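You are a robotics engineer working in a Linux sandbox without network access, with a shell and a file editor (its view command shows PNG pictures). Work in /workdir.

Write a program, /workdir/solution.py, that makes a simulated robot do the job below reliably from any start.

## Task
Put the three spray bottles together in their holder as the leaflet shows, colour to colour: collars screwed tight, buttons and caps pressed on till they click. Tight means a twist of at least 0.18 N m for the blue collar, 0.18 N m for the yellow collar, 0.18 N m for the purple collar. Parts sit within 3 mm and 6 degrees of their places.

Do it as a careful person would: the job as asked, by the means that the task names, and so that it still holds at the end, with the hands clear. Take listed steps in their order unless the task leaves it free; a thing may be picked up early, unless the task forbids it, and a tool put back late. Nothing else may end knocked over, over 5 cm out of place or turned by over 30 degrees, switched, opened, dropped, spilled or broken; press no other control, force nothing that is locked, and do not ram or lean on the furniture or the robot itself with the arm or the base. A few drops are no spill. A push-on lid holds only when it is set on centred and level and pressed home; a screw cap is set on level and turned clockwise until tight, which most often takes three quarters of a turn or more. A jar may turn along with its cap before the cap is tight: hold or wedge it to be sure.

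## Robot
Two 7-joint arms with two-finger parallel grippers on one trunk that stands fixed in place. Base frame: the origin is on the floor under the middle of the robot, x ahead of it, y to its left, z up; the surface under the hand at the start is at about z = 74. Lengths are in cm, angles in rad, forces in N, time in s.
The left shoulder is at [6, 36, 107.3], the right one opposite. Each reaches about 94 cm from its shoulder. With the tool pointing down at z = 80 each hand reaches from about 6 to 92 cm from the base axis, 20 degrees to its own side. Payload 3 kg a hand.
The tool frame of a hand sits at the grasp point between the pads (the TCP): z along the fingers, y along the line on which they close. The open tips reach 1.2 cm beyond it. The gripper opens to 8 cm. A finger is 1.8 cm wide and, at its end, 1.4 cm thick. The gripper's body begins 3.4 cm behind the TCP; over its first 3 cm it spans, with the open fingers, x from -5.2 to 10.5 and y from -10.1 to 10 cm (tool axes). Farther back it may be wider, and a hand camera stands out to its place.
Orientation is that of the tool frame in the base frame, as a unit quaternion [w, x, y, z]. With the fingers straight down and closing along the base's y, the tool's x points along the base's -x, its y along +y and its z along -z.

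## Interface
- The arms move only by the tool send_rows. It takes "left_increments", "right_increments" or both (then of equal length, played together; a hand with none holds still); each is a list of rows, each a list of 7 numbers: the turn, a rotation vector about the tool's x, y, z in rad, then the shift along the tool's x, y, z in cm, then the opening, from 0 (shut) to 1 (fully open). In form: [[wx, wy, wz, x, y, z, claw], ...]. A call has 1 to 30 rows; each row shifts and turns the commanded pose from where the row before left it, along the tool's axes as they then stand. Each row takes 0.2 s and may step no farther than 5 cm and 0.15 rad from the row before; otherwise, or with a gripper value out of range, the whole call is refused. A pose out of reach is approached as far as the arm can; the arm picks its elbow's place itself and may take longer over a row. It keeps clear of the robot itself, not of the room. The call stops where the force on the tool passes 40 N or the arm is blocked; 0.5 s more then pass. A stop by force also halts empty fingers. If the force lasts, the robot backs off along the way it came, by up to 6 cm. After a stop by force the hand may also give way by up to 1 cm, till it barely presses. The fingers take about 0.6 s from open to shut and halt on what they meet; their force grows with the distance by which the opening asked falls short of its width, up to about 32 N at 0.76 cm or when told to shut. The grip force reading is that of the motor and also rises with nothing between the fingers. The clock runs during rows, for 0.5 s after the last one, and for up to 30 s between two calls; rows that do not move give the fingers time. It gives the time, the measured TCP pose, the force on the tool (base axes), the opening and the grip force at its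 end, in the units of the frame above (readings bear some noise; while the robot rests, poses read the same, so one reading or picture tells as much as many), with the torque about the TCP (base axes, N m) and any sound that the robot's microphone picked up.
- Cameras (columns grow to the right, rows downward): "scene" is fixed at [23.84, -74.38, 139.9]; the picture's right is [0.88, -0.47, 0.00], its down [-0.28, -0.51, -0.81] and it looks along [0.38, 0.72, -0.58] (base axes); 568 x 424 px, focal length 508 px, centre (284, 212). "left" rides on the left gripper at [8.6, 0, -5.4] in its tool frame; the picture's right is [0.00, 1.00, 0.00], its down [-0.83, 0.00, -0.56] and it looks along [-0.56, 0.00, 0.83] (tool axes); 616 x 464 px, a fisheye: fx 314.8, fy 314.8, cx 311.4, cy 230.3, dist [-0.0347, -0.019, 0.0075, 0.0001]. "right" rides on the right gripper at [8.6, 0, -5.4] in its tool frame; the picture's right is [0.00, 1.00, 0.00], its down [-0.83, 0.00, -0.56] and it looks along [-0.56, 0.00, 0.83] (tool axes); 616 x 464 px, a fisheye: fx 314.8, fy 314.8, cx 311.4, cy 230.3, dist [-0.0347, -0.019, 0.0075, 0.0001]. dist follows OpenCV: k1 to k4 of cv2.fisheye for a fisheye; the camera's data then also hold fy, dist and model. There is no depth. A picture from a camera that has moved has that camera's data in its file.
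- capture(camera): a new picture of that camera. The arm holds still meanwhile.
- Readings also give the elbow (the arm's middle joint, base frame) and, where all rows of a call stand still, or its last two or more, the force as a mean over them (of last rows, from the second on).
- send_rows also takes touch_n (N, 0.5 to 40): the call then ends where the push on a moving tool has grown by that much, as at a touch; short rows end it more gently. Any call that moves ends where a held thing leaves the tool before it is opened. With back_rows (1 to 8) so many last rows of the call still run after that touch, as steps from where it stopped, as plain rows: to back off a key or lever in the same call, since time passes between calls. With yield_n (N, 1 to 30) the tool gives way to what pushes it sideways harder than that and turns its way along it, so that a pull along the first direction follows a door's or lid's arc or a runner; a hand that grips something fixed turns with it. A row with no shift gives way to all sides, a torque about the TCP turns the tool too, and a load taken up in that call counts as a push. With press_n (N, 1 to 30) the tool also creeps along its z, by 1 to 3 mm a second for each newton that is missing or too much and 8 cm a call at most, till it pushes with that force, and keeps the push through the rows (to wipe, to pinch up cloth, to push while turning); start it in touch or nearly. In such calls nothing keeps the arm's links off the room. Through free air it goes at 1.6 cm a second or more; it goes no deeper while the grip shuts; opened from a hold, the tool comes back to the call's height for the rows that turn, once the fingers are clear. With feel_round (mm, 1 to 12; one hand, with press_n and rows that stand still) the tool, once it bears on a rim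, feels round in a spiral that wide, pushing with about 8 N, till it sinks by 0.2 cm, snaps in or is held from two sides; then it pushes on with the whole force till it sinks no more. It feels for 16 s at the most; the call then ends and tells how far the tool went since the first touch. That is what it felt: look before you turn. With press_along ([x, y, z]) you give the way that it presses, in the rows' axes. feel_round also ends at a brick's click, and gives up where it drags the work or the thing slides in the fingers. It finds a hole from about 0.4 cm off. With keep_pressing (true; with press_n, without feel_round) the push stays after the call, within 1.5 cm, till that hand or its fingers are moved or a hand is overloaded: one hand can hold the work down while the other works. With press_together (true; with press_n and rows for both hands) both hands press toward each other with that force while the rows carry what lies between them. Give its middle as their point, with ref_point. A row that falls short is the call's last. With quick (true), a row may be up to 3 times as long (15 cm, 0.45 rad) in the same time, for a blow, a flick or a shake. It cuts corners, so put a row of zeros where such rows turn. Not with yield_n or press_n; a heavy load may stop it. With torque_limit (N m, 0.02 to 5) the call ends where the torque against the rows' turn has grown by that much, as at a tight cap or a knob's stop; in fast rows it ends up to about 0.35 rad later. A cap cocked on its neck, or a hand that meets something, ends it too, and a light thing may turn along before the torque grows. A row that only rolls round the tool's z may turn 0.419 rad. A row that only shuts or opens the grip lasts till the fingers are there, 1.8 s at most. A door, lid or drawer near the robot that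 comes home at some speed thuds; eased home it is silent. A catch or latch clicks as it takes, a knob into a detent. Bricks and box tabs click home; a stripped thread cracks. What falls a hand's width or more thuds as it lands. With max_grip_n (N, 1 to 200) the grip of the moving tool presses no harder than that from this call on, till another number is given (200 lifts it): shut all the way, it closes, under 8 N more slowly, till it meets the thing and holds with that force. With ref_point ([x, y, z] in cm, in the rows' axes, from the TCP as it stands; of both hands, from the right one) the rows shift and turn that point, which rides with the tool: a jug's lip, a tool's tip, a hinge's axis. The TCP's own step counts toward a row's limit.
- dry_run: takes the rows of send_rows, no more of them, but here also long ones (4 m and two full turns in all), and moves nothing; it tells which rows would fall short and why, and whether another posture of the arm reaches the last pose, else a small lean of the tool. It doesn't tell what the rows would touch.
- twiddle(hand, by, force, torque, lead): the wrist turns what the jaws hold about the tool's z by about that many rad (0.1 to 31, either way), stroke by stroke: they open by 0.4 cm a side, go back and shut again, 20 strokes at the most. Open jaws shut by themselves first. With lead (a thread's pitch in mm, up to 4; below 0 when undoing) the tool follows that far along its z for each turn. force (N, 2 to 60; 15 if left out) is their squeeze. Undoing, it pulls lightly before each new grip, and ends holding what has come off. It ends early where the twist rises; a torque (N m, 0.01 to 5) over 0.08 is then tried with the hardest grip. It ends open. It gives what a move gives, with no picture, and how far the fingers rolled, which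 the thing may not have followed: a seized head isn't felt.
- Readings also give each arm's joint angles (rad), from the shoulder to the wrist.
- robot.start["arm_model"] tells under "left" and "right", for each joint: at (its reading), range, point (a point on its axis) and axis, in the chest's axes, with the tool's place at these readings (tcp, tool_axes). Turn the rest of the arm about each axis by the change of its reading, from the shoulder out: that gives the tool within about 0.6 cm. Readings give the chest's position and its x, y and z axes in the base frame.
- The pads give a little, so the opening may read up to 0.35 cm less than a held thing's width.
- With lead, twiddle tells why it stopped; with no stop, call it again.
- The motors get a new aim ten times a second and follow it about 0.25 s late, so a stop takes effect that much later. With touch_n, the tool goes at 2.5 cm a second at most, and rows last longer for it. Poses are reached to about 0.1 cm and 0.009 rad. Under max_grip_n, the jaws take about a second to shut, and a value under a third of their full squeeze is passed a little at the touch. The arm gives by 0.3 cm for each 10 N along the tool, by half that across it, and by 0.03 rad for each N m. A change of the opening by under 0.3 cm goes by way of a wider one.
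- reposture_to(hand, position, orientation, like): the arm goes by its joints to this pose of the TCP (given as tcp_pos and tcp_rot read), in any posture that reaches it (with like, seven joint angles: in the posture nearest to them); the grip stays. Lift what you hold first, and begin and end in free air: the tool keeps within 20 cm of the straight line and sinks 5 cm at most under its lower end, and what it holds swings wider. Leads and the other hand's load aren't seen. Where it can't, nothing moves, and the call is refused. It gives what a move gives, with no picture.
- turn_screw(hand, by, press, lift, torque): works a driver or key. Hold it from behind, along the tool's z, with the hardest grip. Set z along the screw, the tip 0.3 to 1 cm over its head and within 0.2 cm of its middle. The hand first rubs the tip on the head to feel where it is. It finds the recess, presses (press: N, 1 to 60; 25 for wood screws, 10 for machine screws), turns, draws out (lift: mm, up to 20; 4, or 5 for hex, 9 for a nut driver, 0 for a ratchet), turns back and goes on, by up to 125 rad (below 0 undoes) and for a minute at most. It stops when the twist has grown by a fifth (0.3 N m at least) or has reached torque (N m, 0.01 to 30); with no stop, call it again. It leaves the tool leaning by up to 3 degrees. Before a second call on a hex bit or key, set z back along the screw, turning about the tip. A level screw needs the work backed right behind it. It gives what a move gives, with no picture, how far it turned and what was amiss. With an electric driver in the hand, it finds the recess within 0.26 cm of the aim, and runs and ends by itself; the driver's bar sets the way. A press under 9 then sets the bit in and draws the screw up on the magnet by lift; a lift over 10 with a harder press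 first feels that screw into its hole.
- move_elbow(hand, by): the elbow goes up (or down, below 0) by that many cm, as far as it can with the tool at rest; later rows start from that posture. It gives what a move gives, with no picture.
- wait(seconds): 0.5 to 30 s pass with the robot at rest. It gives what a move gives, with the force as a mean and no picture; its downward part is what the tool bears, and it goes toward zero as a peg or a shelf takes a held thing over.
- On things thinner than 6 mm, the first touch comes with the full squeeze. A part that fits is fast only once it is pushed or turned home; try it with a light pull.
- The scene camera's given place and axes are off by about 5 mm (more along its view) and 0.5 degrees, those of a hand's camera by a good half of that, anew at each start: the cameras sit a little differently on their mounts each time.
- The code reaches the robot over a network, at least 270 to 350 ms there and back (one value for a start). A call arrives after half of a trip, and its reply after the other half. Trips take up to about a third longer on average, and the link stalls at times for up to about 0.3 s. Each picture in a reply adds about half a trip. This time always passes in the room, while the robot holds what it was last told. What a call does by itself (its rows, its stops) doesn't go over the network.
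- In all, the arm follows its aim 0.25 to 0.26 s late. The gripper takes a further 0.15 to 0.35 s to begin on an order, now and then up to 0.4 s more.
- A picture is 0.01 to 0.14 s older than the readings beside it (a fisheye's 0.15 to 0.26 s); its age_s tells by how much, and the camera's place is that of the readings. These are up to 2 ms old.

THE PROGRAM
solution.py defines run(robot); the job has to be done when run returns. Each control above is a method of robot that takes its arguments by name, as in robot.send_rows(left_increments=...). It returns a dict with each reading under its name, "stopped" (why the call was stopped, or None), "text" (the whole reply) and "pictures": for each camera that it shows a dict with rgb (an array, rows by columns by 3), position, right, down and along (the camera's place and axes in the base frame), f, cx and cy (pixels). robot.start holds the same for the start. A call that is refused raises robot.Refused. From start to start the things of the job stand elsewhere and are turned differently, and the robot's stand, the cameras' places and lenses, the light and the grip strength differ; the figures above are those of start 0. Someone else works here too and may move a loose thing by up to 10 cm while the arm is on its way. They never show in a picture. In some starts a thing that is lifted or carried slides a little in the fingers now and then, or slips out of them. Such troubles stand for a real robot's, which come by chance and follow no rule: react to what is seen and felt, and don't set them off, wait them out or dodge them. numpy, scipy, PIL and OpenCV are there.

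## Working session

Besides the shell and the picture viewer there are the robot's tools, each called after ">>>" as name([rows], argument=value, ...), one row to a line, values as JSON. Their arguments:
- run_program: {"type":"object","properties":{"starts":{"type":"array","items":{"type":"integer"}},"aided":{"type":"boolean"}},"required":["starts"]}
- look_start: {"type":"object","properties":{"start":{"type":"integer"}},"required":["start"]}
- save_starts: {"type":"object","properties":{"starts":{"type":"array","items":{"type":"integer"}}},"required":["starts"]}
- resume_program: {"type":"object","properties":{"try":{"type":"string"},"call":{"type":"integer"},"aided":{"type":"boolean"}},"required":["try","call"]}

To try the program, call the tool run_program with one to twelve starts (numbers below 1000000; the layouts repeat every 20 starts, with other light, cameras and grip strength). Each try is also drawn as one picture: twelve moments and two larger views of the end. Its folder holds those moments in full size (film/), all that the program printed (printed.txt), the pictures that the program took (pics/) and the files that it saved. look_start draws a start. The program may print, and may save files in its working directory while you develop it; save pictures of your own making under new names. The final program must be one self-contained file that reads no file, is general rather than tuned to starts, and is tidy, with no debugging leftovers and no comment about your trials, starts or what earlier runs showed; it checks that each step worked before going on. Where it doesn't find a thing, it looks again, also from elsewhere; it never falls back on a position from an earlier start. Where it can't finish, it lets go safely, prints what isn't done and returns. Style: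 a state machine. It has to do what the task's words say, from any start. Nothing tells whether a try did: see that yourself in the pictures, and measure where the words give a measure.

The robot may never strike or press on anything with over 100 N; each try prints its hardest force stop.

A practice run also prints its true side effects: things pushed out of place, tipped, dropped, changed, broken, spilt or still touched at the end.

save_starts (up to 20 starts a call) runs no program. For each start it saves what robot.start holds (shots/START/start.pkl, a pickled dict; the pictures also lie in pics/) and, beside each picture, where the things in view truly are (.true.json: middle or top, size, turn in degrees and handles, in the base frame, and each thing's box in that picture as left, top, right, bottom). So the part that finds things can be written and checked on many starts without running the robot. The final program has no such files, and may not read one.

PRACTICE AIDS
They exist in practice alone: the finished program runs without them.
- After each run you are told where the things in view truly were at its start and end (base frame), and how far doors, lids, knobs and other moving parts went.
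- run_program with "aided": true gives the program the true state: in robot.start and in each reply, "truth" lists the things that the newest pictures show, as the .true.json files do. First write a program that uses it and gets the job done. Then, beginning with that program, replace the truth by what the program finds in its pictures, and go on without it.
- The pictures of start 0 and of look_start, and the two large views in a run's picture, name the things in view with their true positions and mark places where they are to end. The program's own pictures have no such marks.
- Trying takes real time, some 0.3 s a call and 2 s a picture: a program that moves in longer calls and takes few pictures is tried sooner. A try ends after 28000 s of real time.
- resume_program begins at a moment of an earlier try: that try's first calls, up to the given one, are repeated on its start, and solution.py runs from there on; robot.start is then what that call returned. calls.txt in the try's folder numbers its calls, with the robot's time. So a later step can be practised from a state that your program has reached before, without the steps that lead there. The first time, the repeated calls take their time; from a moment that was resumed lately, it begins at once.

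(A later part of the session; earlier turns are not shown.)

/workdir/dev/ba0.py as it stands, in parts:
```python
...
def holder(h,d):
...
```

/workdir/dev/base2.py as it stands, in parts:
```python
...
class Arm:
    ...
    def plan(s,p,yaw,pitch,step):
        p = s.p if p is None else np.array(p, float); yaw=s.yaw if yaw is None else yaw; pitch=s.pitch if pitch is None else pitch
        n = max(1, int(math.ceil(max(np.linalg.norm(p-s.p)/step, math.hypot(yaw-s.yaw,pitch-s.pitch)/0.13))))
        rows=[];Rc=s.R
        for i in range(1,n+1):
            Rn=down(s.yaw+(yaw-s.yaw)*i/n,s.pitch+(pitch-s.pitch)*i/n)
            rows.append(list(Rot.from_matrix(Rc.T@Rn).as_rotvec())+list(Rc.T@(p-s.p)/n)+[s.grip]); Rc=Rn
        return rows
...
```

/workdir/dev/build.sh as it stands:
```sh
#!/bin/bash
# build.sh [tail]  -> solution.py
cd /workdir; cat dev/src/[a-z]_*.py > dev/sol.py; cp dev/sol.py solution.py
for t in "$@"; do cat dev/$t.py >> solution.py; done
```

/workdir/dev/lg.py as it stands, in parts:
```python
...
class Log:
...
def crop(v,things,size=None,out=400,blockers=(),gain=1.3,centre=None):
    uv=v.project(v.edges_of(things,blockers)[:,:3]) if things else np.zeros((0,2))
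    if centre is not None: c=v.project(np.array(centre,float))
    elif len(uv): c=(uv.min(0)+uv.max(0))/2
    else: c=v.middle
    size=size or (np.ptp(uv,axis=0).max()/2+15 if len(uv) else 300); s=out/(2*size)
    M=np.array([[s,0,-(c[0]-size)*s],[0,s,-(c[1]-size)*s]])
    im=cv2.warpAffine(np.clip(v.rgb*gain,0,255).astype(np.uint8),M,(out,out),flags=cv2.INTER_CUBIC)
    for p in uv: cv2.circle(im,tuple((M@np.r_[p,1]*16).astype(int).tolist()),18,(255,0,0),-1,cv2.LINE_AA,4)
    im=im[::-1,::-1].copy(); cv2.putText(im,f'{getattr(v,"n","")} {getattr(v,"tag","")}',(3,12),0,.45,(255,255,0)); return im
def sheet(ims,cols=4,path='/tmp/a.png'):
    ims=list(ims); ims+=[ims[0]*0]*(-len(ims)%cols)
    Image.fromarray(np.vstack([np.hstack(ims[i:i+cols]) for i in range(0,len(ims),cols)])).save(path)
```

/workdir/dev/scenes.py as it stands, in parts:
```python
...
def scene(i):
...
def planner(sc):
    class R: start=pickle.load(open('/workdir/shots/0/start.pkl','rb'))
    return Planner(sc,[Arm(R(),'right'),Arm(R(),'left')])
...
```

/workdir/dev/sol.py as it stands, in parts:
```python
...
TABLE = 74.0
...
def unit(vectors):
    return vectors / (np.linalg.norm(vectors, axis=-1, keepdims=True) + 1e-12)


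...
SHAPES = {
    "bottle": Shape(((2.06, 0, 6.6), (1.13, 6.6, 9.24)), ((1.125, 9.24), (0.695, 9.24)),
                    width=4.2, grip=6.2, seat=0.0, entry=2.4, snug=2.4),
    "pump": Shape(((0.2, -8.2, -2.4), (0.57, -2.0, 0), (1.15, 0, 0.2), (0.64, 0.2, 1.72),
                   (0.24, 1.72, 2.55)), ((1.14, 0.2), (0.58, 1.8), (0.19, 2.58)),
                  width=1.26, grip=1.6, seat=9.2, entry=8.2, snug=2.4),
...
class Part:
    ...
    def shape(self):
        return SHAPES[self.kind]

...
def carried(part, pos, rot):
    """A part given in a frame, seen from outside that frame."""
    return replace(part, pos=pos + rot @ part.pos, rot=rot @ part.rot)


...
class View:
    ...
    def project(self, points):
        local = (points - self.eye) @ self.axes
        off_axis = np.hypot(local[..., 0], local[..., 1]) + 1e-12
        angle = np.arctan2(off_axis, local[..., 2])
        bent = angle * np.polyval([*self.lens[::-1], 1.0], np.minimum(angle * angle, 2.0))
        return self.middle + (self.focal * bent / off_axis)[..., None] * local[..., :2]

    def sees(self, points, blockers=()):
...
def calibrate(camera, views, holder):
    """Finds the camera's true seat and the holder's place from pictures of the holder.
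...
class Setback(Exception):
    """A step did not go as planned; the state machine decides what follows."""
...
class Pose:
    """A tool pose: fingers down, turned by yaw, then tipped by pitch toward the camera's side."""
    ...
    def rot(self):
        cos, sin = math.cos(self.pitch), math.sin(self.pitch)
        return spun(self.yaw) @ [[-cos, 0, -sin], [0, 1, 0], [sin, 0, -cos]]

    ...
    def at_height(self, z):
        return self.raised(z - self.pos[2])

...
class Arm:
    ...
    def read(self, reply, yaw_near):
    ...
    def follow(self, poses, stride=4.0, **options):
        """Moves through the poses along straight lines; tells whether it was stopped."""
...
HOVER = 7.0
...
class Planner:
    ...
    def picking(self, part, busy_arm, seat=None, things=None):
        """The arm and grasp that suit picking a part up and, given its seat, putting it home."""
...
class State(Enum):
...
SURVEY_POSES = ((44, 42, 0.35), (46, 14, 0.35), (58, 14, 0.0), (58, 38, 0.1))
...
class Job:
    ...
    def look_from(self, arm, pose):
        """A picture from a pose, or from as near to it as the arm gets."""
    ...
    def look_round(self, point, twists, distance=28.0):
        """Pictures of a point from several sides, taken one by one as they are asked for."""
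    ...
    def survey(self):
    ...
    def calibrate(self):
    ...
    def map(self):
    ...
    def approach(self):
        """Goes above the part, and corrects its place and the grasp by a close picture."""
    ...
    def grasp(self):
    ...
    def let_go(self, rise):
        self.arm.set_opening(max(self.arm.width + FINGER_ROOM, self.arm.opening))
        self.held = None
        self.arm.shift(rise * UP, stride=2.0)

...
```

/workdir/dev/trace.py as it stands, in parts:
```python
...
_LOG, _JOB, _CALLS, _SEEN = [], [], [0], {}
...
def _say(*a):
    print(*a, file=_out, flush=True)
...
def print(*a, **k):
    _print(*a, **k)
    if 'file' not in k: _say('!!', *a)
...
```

View /tmp/a.png

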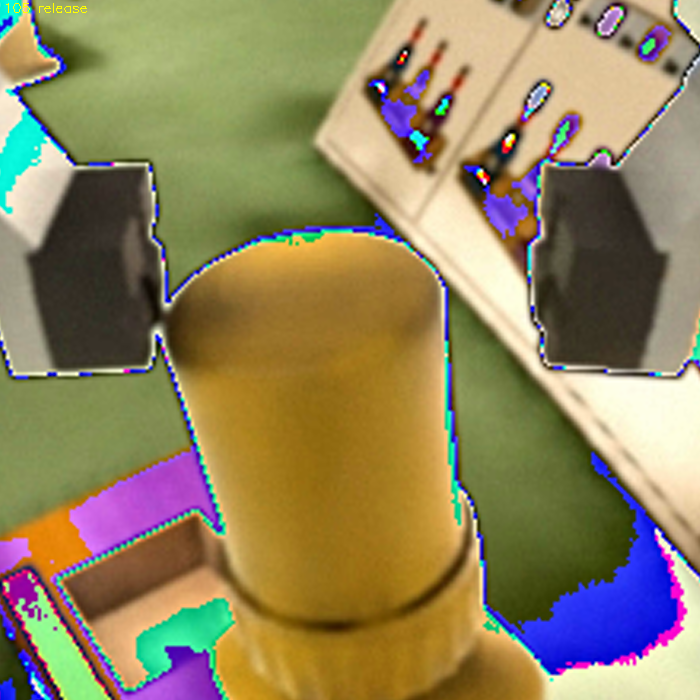

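```bash
cd /workdir; sed -i 's/np.clip(v.rgb\*gain,0,255)/np.clip(v.rgb*float(gain),0,255)/' dev/lg.py; cat > dev/scatter.py <<'EOF'

def _scatter(robot):
    job = Job(robot); rng = np.random.default_rng(int(abs(robot.start['left_tcp_pos'][0]) * 100))
    job.survey(); job.calibrate(); job.map()
    parts = list(job.scene.loose); rng.shuffle(parts)
    for part in parts:
        try:
            for _ in range(2):
                job.plan = plan = job.planner.picking(part, job.arm); plan.homeward = True
                if plan.arm is None: raise Setback('no plan')
                if job.approach() is State.GRASP: break
            job.grasp(); arm = job.arm
            z = {'bottle': rng.uniform(86, 93), 'pump': rng.uniform(96, 99)}.get(part.kind, rng.uniform(86, 97))
            arm.follow([arm.pose.at_height(z)])
            way = unit((job.scene.holder.pos - arm.pose.pos) * [1, 1, 0]); k = rng.integers(0, 3) + (part.kind == 'pump') * 2
            step = list(arm.rot.T @ way * rng.uniform(1, 4))
            rows = [[0, 0, 0] + [float(x) for x in step] + [0.0 if i < k else (part.shape.width + 1.5) / 8] for i in range(k + 3)]
            arm.read(robot.send_rows(**{f'{arm.name}_increments': rows}), arm.pose.yaw)
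            job.lost = carried(job.held, arm.pose.pos, arm.rot); job.held = None; arm.opening = arm.width
            _JOB[1] = 'search'; _say('DROPPED', part, job.lost.pos)
            point = np.r_[arm.pose.pos[:2] - 3 * way[:2], TABLE]
            list(job.look_round(point, (-0.2, -2.6, -1.4)))
        except Setback as e:
            print('setback', e); job.held = None; job.let_go(HOVER)
    _JOB[1] = 'final'
    for arm in job.arms:
        for x, y, pitch in SURVEY_POSES: job.look_from(arm, Pose(np.array([x, y * arm.side, 104.0]), 0, pitch))
_run = _scatter
EOF
dev/build.sh trace scatter
```

```text
(no output)
```

>>> run_program(starts=[1,2,4,6,13], aided=true)

```text
start 1: the program ran to its end; ended at 523 s after 255 calls; force stops 0; side effects: none; picture: runs/022_start1/film.png
truly, at the start (base frame, cm): blue bottle middle [55.6, -8.8, 78.6], turned 0.0 degrees; spray pump middle [41.7, -34.7, 80.9], turned -72.0 degrees; yellow bottle middle [36.7, 4.8, 78.6], turned -111.0 degrees; spray pump middle [43.5, -39.9, 80.9], turned -72.0 degrees; purple bottle middle [49.2, 19.4, 78.6], turned -157.0 degrees; spray pump middle [45.2, -45.2, 80.9], turned -72.0 degrees; blue collar middle [56.2, 4.5, 75.1], turned 23.0 degrees; spray button middle [60.1, -35.5, 74.7], turned 35.0 degrees; blue cap middle [29.7, -31.0, 75.8], turned -148.0 degrees; yellow collar middle [37.5, 35.7, 75.1], turned -18.0 degrees; spray button middle [32.1, -24.8, 74.7], turned 11.0 degrees; yellow cap middle [31.4, -15.1, 75.8], turned -158.0 degrees; purple collar middle [41.0, 22.1, 75.1], turned 137.0 degrees; spray button middle [52.9, -23.5, 74.7], turned -12.0 degrees; purple cap middle [27.5, 1.0, 75.8], turned 120.0 degrees; spray leaflet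 middle [73.4, -10.6, 87.3], turned -86.0 degrees
truly, at the end (base frame, cm): blue bottle middle [34.7, -8.4, 76.1], turned 139.0 degrees; spray pump middle [53.8, -15.4, 74.8], turned 24.0 degrees; yellow bottle middle [32.4, 13.6, 76.1], turned 109.0 degrees; spray pump middle [44.0, -30.7, 75.2], turned -168.0 degrees; purple bottle middle [58.7, 6.7, 76.1], turned 24.0 degrees; spray pump middle [52.0, -24.3, 74.8], turned -39.0 degrees; blue collar middle [57.9, -0.8, 75.1], turned -72.0 degrees; spray button middle [58.2, -31.6, 74.7], turned 36.0 degrees; blue cap middle [47.2, -31.7, 75.6], turned -4.0 degrees; yellow collar middle [35.6, 27.1, 75.1], turned -27.0 degrees; spray button middle [37.6, -14.8, 74.7], turned 75.0 degrees; yellow cap middle [35.2, -12.7, 75.8], turned -158.0 degrees; purple collar middle [47.0, 17.5, 75.1], turned -1.0 degrees; spray button middle [53.3, -39.9, 74.7], turned -46.0 degrees; purple cap middle [29.3, 0.4, 75.8], turned 119.0 degrees; pump stand middle [43.4, -39.8, 78.8], turned -72.0 degrees
setback the yellow collar is not where it was seen
setback the blue collar is not where it was seen

start 2: the program ran to its end; ended at 567 s after 276 calls; force stops 0; side effects: none; picture: runs/022_start2/film.png
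truly, at the start (base frame, cm): blue bottle middle [56.2, -7.6, 78.6], turned -38.0 degrees; spray pump middle [49.6, -30.7, 80.9], turned -85.0 degrees; yellow bottle middle [53.0, 22.0, 78.6], turned -30.0 degrees; spray pump middle [50.1, -36.2, 80.9], turned -85.0 degrees; purple bottle middle [44.2, 37.8, 78.6], turned -112.0 degrees; spray pump middle [50.5, -41.7, 80.9], turned -85.0 degrees; blue collar middle [53.1, 4.5, 75.1], turned 175.0 degrees; spray button middle [37.3, -24.8, 74.7], turned 58.0 degrees; blue cap middle [37.0, -16.6, 75.8], turned -148.0 degrees; yellow collar middle [30.0, 5.3, 75.1], turned -20.0 degrees; spray button middle [30.8, -33.6, 74.7], turned -126.0 degrees; yellow cap middle [34.4, -39.9, 75.8], turned 168.0 degrees; purple collar middle [64.6, 20.9, 75.1], turned 128.0 degrees; spray button middle [53.2, -21.2, 74.7], turned -123.0 degrees; purple cap middle [35.1, -7.0, 75.8], turned 90.0 degrees; pump stand middle [50.1, -36.2, 78.8], turned -85.0 degrees
truly, at the end (base frame, cm): blue bottle middle [60.1, -14.8, 76.1], turned 100.0 degrees; spray pump middle [41.7, -31.7, 74.8], turned -43.0 degrees; yellow bottle middle [51.5, 17.1, 78.6], turned -30.0 degrees; spray pump middle [38.8, -17.3, 74.8], turned -158.0 degrees; purple bottle middle [40.9, 27.0, 76.1], turned -161.0 degrees; spray pump middle [55.3, -24.7, 74.8], turned -68.0 degrees; blue collar middle [46.0, -4.6, 78.3], turned 175.0 degrees; spray button middle [38.7, -21.2, 74.7], turned 58.0 degrees; blue cap middle [36.1, -17.6, 75.8], turned -138.0 degrees; yellow collar middle [25.0, -4.3, 75.1], turned -64.0 degrees; spray button middle [33.1, -29.3, 74.7], turned -126.0 degrees; yellow cap middle [37.4, -47.5, 75.6], turned -175.0 degrees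; purple collar middle [62.7, 18.7, 75.1], turned 129.0 degrees; spray button middle [51.3, -18.5, 74.7], turned -22.0 degrees; purple cap middle [24.1, -7.4, 75.8], turned 90.0 degrees; yellow sock peg middle [56.2, 54.1, 78.8], turned -90.0 degrees
setback the hand met something on its way down

start 4: the program ran to its end; ended at 563 s after 263 calls; force stops 0; side effects: none; picture: runs/022_start4/film.png
truly, at the start (base frame, cm): blue bottle middle [55.8, 20.3, 78.6], turned -17.0 degrees; spray pump middle [70.0, -37.1, 80.9], turned -89.0 degrees; yellow bottle middle [60.0, 7.0, 78.6], turned -109.0 degrees; spray pump middle [70.1, -42.6, 80.9], turned -89.0 degrees; purple bottle middle [42.8, 28.5, 78.6], turned 20.0 degrees; spray pump middle [70.1, -48.1, 80.9], turned -89.0 degrees; blue collar middle [37.5, 15.2, 75.1], turned 61.0 degrees; spray button middle [60.9, -7.0, 74.7], turned 105.0 degrees; blue cap middle [41.8, -27.1, 75.8], turned 41.0 degrees; yellow collar middle [65.6, 33.4, 75.1], turned -139.0 degrees; spray button middle [36.5, -26.7, 74.7], turned -18.0 degrees; yellow cap middle [50.0, -41.9, 75.8], turned 0.0 degrees; purple collar middle [71.5, -2.8, 75.1], turned 30.0 degrees; spray button middle [38.5, -9.9, 74.7], turned 89.0 degrees; purple cap middle [50.7, -50.1, 75.8], turned 128.0 degrees; blue sock peg middle [61.4, 49.1, 78.8], turned -90.0 degrees
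truly, at the end (base frame, cm): blue bottle middle [55.2, 10.5, 78.6], turned -16.0 degrees; spray pump middle [71.8, -29.1, 74.8], turned -27.0 degrees; yellow bottle middle [62.9, 11.5, 76.1], turned -3.0 degrees; spray pump middle [60.7, -32.2, 74.8], turned -129.0 degrees; purple bottle middle [44.8, 21.1, 78.6], turned 20.0 degrees; spray pump middle [61.3, -31.4, 75.1], turned -169.0 degrees; blue collar middle [37.5, 15.2, 75.1], turned 61.0 degrees; spray button middle [39.5, -10.3, 74.7], turned 113.0 degrees; blue cap middle [45.4, -22.4, 75.6], turned 127.0 degrees; yellow collar middle [63.8, 29.0, 75.1], turned -140.0 degrees; spray button middle [43.1, -20.9, 74.7], turned -18.0 degrees; yellow cap middle [50.5, -40.0, 75.8], turned 0.0 degrees; purple collar middle [64.4, -6.5, 75.1], turned 31.0 degrees; spray button middle [42.7, -10.6, 74.7], turned 90.0 degrees; purple cap middle [52.0, -45.9, 75.8], turned 128.0 degrees; blue sock peg middle [61.4, 49.1, 78.8], turned -90.0 degrees
setback the hand met something on its way down

start 6: the program ran to its end; ended at 558 s after 264 calls; force stops 0; side effects: spray cap0 on the floor; spray collar2 on the floor; picture: runs/022_start6/film.png
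truly, at the start (base frame, cm): blue bottle middle [63.4, 25.9, 78.6], turned 50.0 degrees; spray pump middle [54.6, -39.0, 80.9], turned -87.0 degrees; yellow bottle middle [64.0, -20.9, 78.6], turned 110.0 degrees; spray pump middle [54.9, -44.5, 80.9], turned -87.0 degrees; purple bottle middle [39.8, 19.1, 78.6], turned -17.0 degrees; spray pump middle [55.2, -50.0, 80.9], turned -87.0 degrees; blue collar middle [64.0, -7.5, 75.1], turned -112.0 degrees; spray button middle [47.8, -12.7, 74.7], turned 177.0 degrees; blue cap middle [45.7, -43.3, 75.8], turned 171.0 degrees; yellow collar middle [41.3, -3.1, 75.1], turned -65.0 degrees; spray button middle [59.3, -10.2, 74.7], turned 86.0 degrees; yellow cap middle [42.9, -25.4, 75.8], turned -77.0 degrees; purple collar middle [38.3, -11.0, 75.1], turned 166.0 degrees; spray button middle [60.4, -30.6, 74.7], turned -72.0 degrees; purple cap middle [62.8, -35.4, 75.8], turned 166.0 degrees; pump stand middle [54.9, -44.5, 78.8], turned -87.0 degrees
truly, at the end (base frame, cm): blue bottle middle [62.3, 21.1, 78.6], turned 50.0 degrees; spray pump middle [51.8, -22.5, 77.3], turned 2.0 degrees; yellow bottle middle [64.0, -12.1, 76.1], turned 99.0 degrees; spray pump middle [54.8, -38.7, 83.5], turned -62.0 degrees; purple bottle middle [40.6, 17.2, 78.6], turned -16.0 degrees; spray pump middle [61.7, -26.5, 74.8], turned -57.0 degrees; blue collar middle [59.9, -8.6, 75.1], turned -132.0 degrees; spray button middle [54.7, -11.0, 75.5], turned -166.0 degrees; yellow collar middle [47.3, -5.6, 75.8], turned -175.0 degrees; spray button middle [54.6, -3.6, 75.5], turned 177.0 degrees; yellow cap middle [46.1, -23.3, 75.8], turned -81.0 degrees; spray button middle [61.9, -24.2, 74.8], turned 38.0 degrees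; purple cap middle [65.1, -32.8, 75.6], turned 74.0 degrees; blue sock peg middle [61.4, 49.1, 78.8], turned -90.0 degrees; yellow sock peg middle [66.2, 49.1, 78.8], turned -90.0 degrees; blue sock peg middle [61.4, 53.7, 78.8], turned -90.0 degrees

start 13: the program ran to its end; ended at 548 s after 271 calls; force stops 0; side effects: spray button1 on the floor; picture: runs/022_start13/film.png
truly, at the start (base frame, cm): blue bottle middle [58.6, 36.7, 78.6], turned 85.0 degrees; spray pump middle [66.2, -28.1, 80.9], turned -70.0 degrees; yellow bottle middle [82.0, 16.1, 78.6], turned -49.0 degrees; spray pump middle [68.0, -33.3, 80.9], turned -70.0 degrees; purple bottle middle [60.6, 25.4, 78.6], turned -2.0 degrees; spray pump middle [69.9, -38.5, 80.9], turned -70.0 degrees; blue collar middle [40.2, 15.5, 75.1], turned -95.0 degrees; spray button middle [43.1, -33.0, 74.7], turned 16.0 degrees; blue cap middle [36.5, -21.3, 75.8], turned -40.0 degrees; yellow collar middle [45.2, 0.3, 75.1], turned 172.0 degrees; spray button middle [43.5, -38.5, 74.7], turned 105.0 degrees; yellow cap middle [56.5, -38.2, 75.8], turned 103.0 degrees; purple collar middle [67.1, 4.3, 75.1], turned 102.0 degrees; spray button middle [47.9, -12.1, 74.7], turned -93.0 degrees; purple cap middle [46.8, 7.4, 75.8], turned 41.0 degrees; pump stand middle [68.0, -33.3, 78.8], turned -70.0 degrees
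truly, at the end (base frame, cm): blue bottle middle [58.2, 33.0, 78.6], turned 85.0 degrees; spray pump middle [73.8, -9.0, 74.8], turned -162.0 degrees; yellow bottle middle [79.2, 13.6, 78.6], turned -49.0 degrees; spray pump middle [70.0, -15.0, 74.8], turned 157.0 degrees; purple bottle middle [59.6, 21.4, 78.6], turned -2.0 degrees; spray pump middle [64.4, -20.5, 74.8], turned 119.0 degrees; blue collar middle [48.0, 0.9, 75.1], turned 47.0 degrees; spray button middle [52.0, -35.1, 74.7], turned -62.0 degrees; blue cap middle [39.4, -19.1, 75.8], turned -40.0 degrees; yellow collar middle [44.9, -0.5, 75.1], turned 173.0 degrees; spray button middle [2.3, -48.0, 0.7], turned 93.0 degrees; yellow cap middle [52.2, -28.5, 75.6], turned 116.0 degrees; purple collar middle [61.7, 0.7, 75.1], turned 102.0 degrees; spray button middle [51.7, -8.6, 77.9], turned -93.0 degrees; purple cap middle [50.5, -0.2, 79.0], turned 40.0 degrees; blue sock peg middle [61.4, 54.1, 78.8], turned -90.0 degrees
setback the hand met something on its way down
```

```bash
cd /workdir; cat > /tmp/v3.py <<'EOF'
import sys; sys.path.insert(0,'/workdir/dev')
from lg import *
import pickle
data={}
for s in (1,2,4,6,13):
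    L=Log(f'022_start{s}'); n=len(L); seen=[]
    for i in range(n-8,n):
        for t in L.L[i]['truth']:
            if any(k in t['name'] for k in SHAPES) and 'stand' not in t['name'] and not any(o['name']==t['name'] and np.linalg.norm(np.array(o['centre'])-t['centre'])<0.3 for o in seen): seen.append(t)
    print(s,n); 
    for t in sorted(seen,key=lambda t:t['name'].split()[1]): print('  ',t['name'],t['centre'],t['yaw'],t['tilt'],t['foot_top_z'])
    data[s]=seen
ims=[]
for s,name in ((6,'pump'),(6,'button'),(6,'collar'),(1,'pump'),(13,'button'),(4,'pump'),(2,'collar')):
    L=Log(f'022_start{s}'); n=len(L)
    V=[L[i] for i in range(n) if L.L[i]['tag'] in('search','final')]
    for t in data[s]:
        if name in t['name']:
            c=np.array(t['centre'])
            ok=[v for v in V if v.sees(c[None])[0] and any(o['name']==t['name'] and np.linalg.norm(np.array(o['centre'])-c)<0.3 for o in v.truth)]
            v=min(ok,key=lambda v:np.linalg.norm(v.eye-c)); d=np.linalg.norm(v.eye-c)
            ims.append(crop(v,[],size=315*{'pump':7,'button':2.5,'collar':4}[name]/d,centre=c,out=260,gain=1.0))
sheet(ims,5)
EOF
python3 /tmp/v3.py
```

```text
1 78
   blue bottle [34.7, -8.4, 76.1] 139.0 90 [74.0, 78.2]
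   yellow bottle [32.4, 13.6, 76.1] 109.0 90 [74.0, 78.2]
   purple bottle [58.7, 6.7, 76.1] 24.0 90 [74.0, 78.2]
   spray button [58.2, -31.6, 74.7] 36.0 0 [74.0, 75.5]
   spray button [37.6, -14.8, 74.7] 75.0 90 [73.7, 75.8]
   spray button [53.3, -39.9, 74.7] -46.0 180 [74.0, 75.5]
   blue cap [47.2, -31.7, 75.6] -4.0 90 [73.7, 77.4]
   yellow cap [35.2, -12.7, 75.8] -158.0 0 [74.0, 77.7]
   purple cap [29.3, 0.4, 75.8] 119.0 0 [74.0, 77.7]
   blue collar [57.9, -0.8, 75.1] -72.0 0 [74.0, 76.3]
   yellow collar [35.6, 27.1, 75.1] -27.0 0 [74.0, 76.3]
   purple collar [47.0, 17.5, 75.1] -1.0 180 [74.0, 76.3]
   spray pump [53.8, -15.4, 74.8] 24.0 83 [72.7, 77.0]
   spray pump [44.0, -30.7, 75.2] -168.0 91 [73.7, 76.8]
   spray pump [52.0, -24.3, 74.8] -39.0 83 [72.6, 77.0]
2 82
   blue bottle [60.1, -14.8, 76.1] 100.0 90 [74.0, 78.2]
   yellow bottle [51.5, 17.1, 78.6] -30.0 0 [74.0, 83.2]
   purple bottle [40.9, 27.0, 76.1] -161.0 90 [74.0, 78.2]
   spray button [38.7, -21.2, 74.7] 58.0 0 [74.0, 75.5]
   spray button [33.1, -29.3, 74.7] -126.0 0 [74.0, 75.5]
   spray button [51.3, -18.5, 74.7] -22.0 180 [74.0, 75.5]
   blue cap [36.1, -17.6, 75.8] -138.0 0 [74.0, 77.7]
   yellow cap [37.4, -47.5, 75.6] -175.0 90 [73.6, 77.5]
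   purple cap [24.1, -7.4, 75.8] 90.0 0 [74.0, 77.7]
   blue collar [46.0, -4.6, 78.3] 175.0 0 [77.2, 79.5]
   yellow collar [25.0, -4.3, 75.1] -64.0 0 [74.0, 76.3]
   purple collar [62.7, 18.7, 75.1] 129.0 0 [74.0, 76.3]
   spray pump [41.7, -31.7, 74.8] -43.0 83 [73.0, 76.7]
   spray pump [38.8, -17.3, 74.8] -158.0 83 [72.9, 76.7]
   spray pump [55.3, -24.7, 74.8] -68.0 83 [72.8, 76.8]
4 82
   blue bottle [55.2, 10.5, 78.6] -16.0 0 [74.0, 83.2]
   yellow bottle [62.9, 11.5, 76.1] -3.0 90 [74.0, 78.2]
   purple bottle [44.8, 21.1, 78.6] 20.0 0 [74.0, 83.2]
   spray button [39.5, -10.3, 74.7] 113.0 93 [73.7, 75.8]
   spray button [43.1, -20.9, 74.7] -18.0 0 [74.0, 75.5]
   spray button [42.7, -10.6, 74.7] 90.0 0 [74.0, 75.5]
   blue cap [45.4, -22.4, 75.6] 127.0 90 [73.9, 77.2]
   yellow cap [50.5, -40.0, 75.8] 0.0 0 [74.0, 77.7]
   purple cap [52.0, -45.9, 75.8] 128.0 0 [74.0, 77.7]
   blue collar [37.5, 15.2, 75.1] 61.0 0 [74.0, 76.3]
   yellow collar [63.8, 29.0, 75.1] -140.0 0 [74.0, 76.3]
   purple collar [64.4, -6.5, 75.1] 31.0 0 [74.0, 76.3]
   spray pump [71.8, -29.1, 74.8] -27.0 83 [72.6, 77.1]
   spray pump [60.7, -32.2, 74.8] -129.0 83 [72.9, 76.7]
   spray pump [61.3, -31.4, 75.1] -169.0 89 [73.5, 76.7]
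6 84
   blue bottle [62.3, 21.1, 78.6] 50.0 0 [74.0, 83.2]
   yellow bottle [64.0, -12.1, 76.1] 99.0 90 [74.0, 78.2]
   purple bottle [40.6, 17.2, 78.6] -16.0 0 [74.0, 83.2]
   spray button [54.7, -11.0, 75.5] -166.0 0 [74.8, 76.3]
   spray button [54.6, -3.6, 75.5] 177.0 88 [74.5, 76.6]
   spray button [61.9, -24.2, 74.8] 38.0 180 [74.0, 75.5]
   blue cap [52.7, -17.9, 1.6] -44.0 90 [-0.5, 3.6]
   yellow cap [46.1, -23.3, 75.8] -81.0 0 [74.0, 77.7]
   purple cap [65.1, -32.8, 75.6] 74.0 90 [73.4, 77.7]
   blue collar [59.9, -8.6, 75.1] -132.0 0 [74.0, 76.3]
   yellow collar [47.3, -5.6, 75.8] -175.0 90 [73.6, 78.0]
   purple collar [93.4, 2.3, 1.8] 1.0 90 [-0.4, 3.9]
   spray pump [51.8, -22.5, 77.3] 2.0 116 [73.6, 81.0]
   spray pump [54.8, -38.7, 83.5] -62.0 41 [78.4, 88.5]
   spray pump [61.7, -26.5, 74.8] -57.0 83 [73.0, 76.7]
13 82
   blue bottle [58.2, 33.0, 78.6] 85.0 0 [74.0, 83.2]
   yellow bottle [79.2, 13.6, 78.6] -49.0 0 [74.0, 83.2]
   purple bottle [59.6, 21.4, 78.6] -2.0 0 [74.0, 83.2]
   spray button [52.0, -35.1, 74.7] -62.0 93 [73.6, 75.9]
   spray button [2.3, -48.0, 0.7] 93.0 88 [-0.3, 1.8]
   spray button [51.7, -8.6, 77.9] -93.0 0 [77.2, 78.7]
   blue cap [39.4, -19.1, 75.8] -40.0 0 [74.0, 77.7]
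   yellow cap [52.2, -28.5, 75.6] 116.0 90 [73.7, 77.4]
   purple cap [50.5, -0.2, 79.0] 40.0 0 [77.2, 80.9]
   blue collar [48.0, 0.9, 75.1] 47.0 0 [74.0, 76.3]
   yellow collar [44.9, -0.5, 75.1] 173.0 0 [74.0, 76.3]
   purple collar [61.7, 0.7, 75.1] 102.0 0 [74.0, 76.3]
   spray pump [73.8, -9.0, 74.8] -162.0 83 [72.7, 77.0]
   spray pump [70.0, -15.0, 74.8] 157.0 83 [72.6, 77.1]
   spray pump [64.4, -20.5, 74.8] 119.0 83 [72.7, 77.0]
```

View /tmp/a.png

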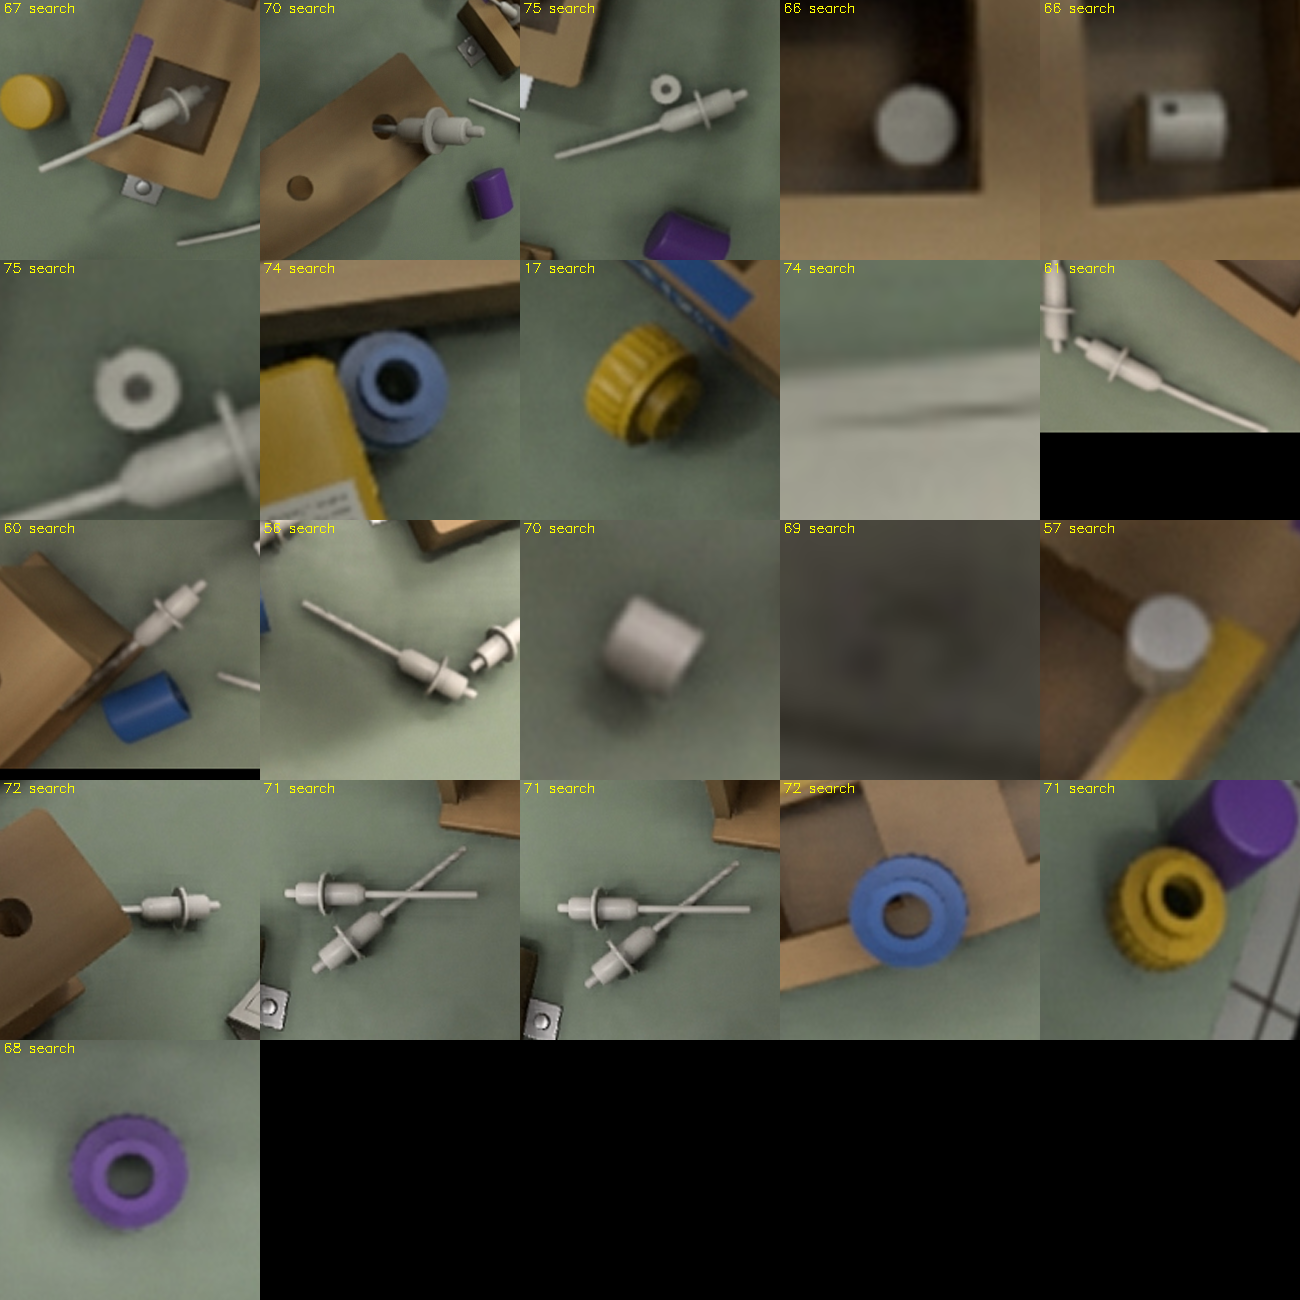

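```bash
cd /workdir; cat > /tmp/v4.py <<'EOF'
import sys; sys.path.insert(0,'/workdir/dev')
from lg import *
ims=[]
for s,name,c in ((1,'collar',[47.0,17.5,75.1]),(1,'button',[53.3,-39.9,74.7]),(1,'button',[37.6,-14.8,74.7]),(1,'cap',[47.2,-31.7,75.6]),(6,'collar',[47.3,-5.6,75.8]),(13,'cap',[52.2,-28.5,75.6]),(13,'button',[52,-35.1,74.7]),(6,'cap',[65.1,-32.8,75.6])):
    L=Log(f'022_start{s}'); n=len(L); c=np.array(c)
    V=[L[i] for i in range(n) if L.L[i]['tag'] in('search',)]
    ok=[v for v in V if v.sees(c[None])[0] and any(name in o['name'] and np.linalg.norm(np.array(o['centre'])-c)<0.3 for o in v.truth)]
    for v in sorted(ok,key=lambda v:np.linalg.norm(v.project(c)-v.middle)+10*np.linalg.norm(v.eye-c))[:3]:
        d=np.linalg.norm(v.eye-c)
        ims.append(crop(v,[],size=315*{'cap':3,'button':1.5,'collar':2.5}[name]/d,centre=c,out=200,gain=1.2))
sheet(ims,6)
EOF
python3 /tmp/v4.py
```

```text
(no output)
```

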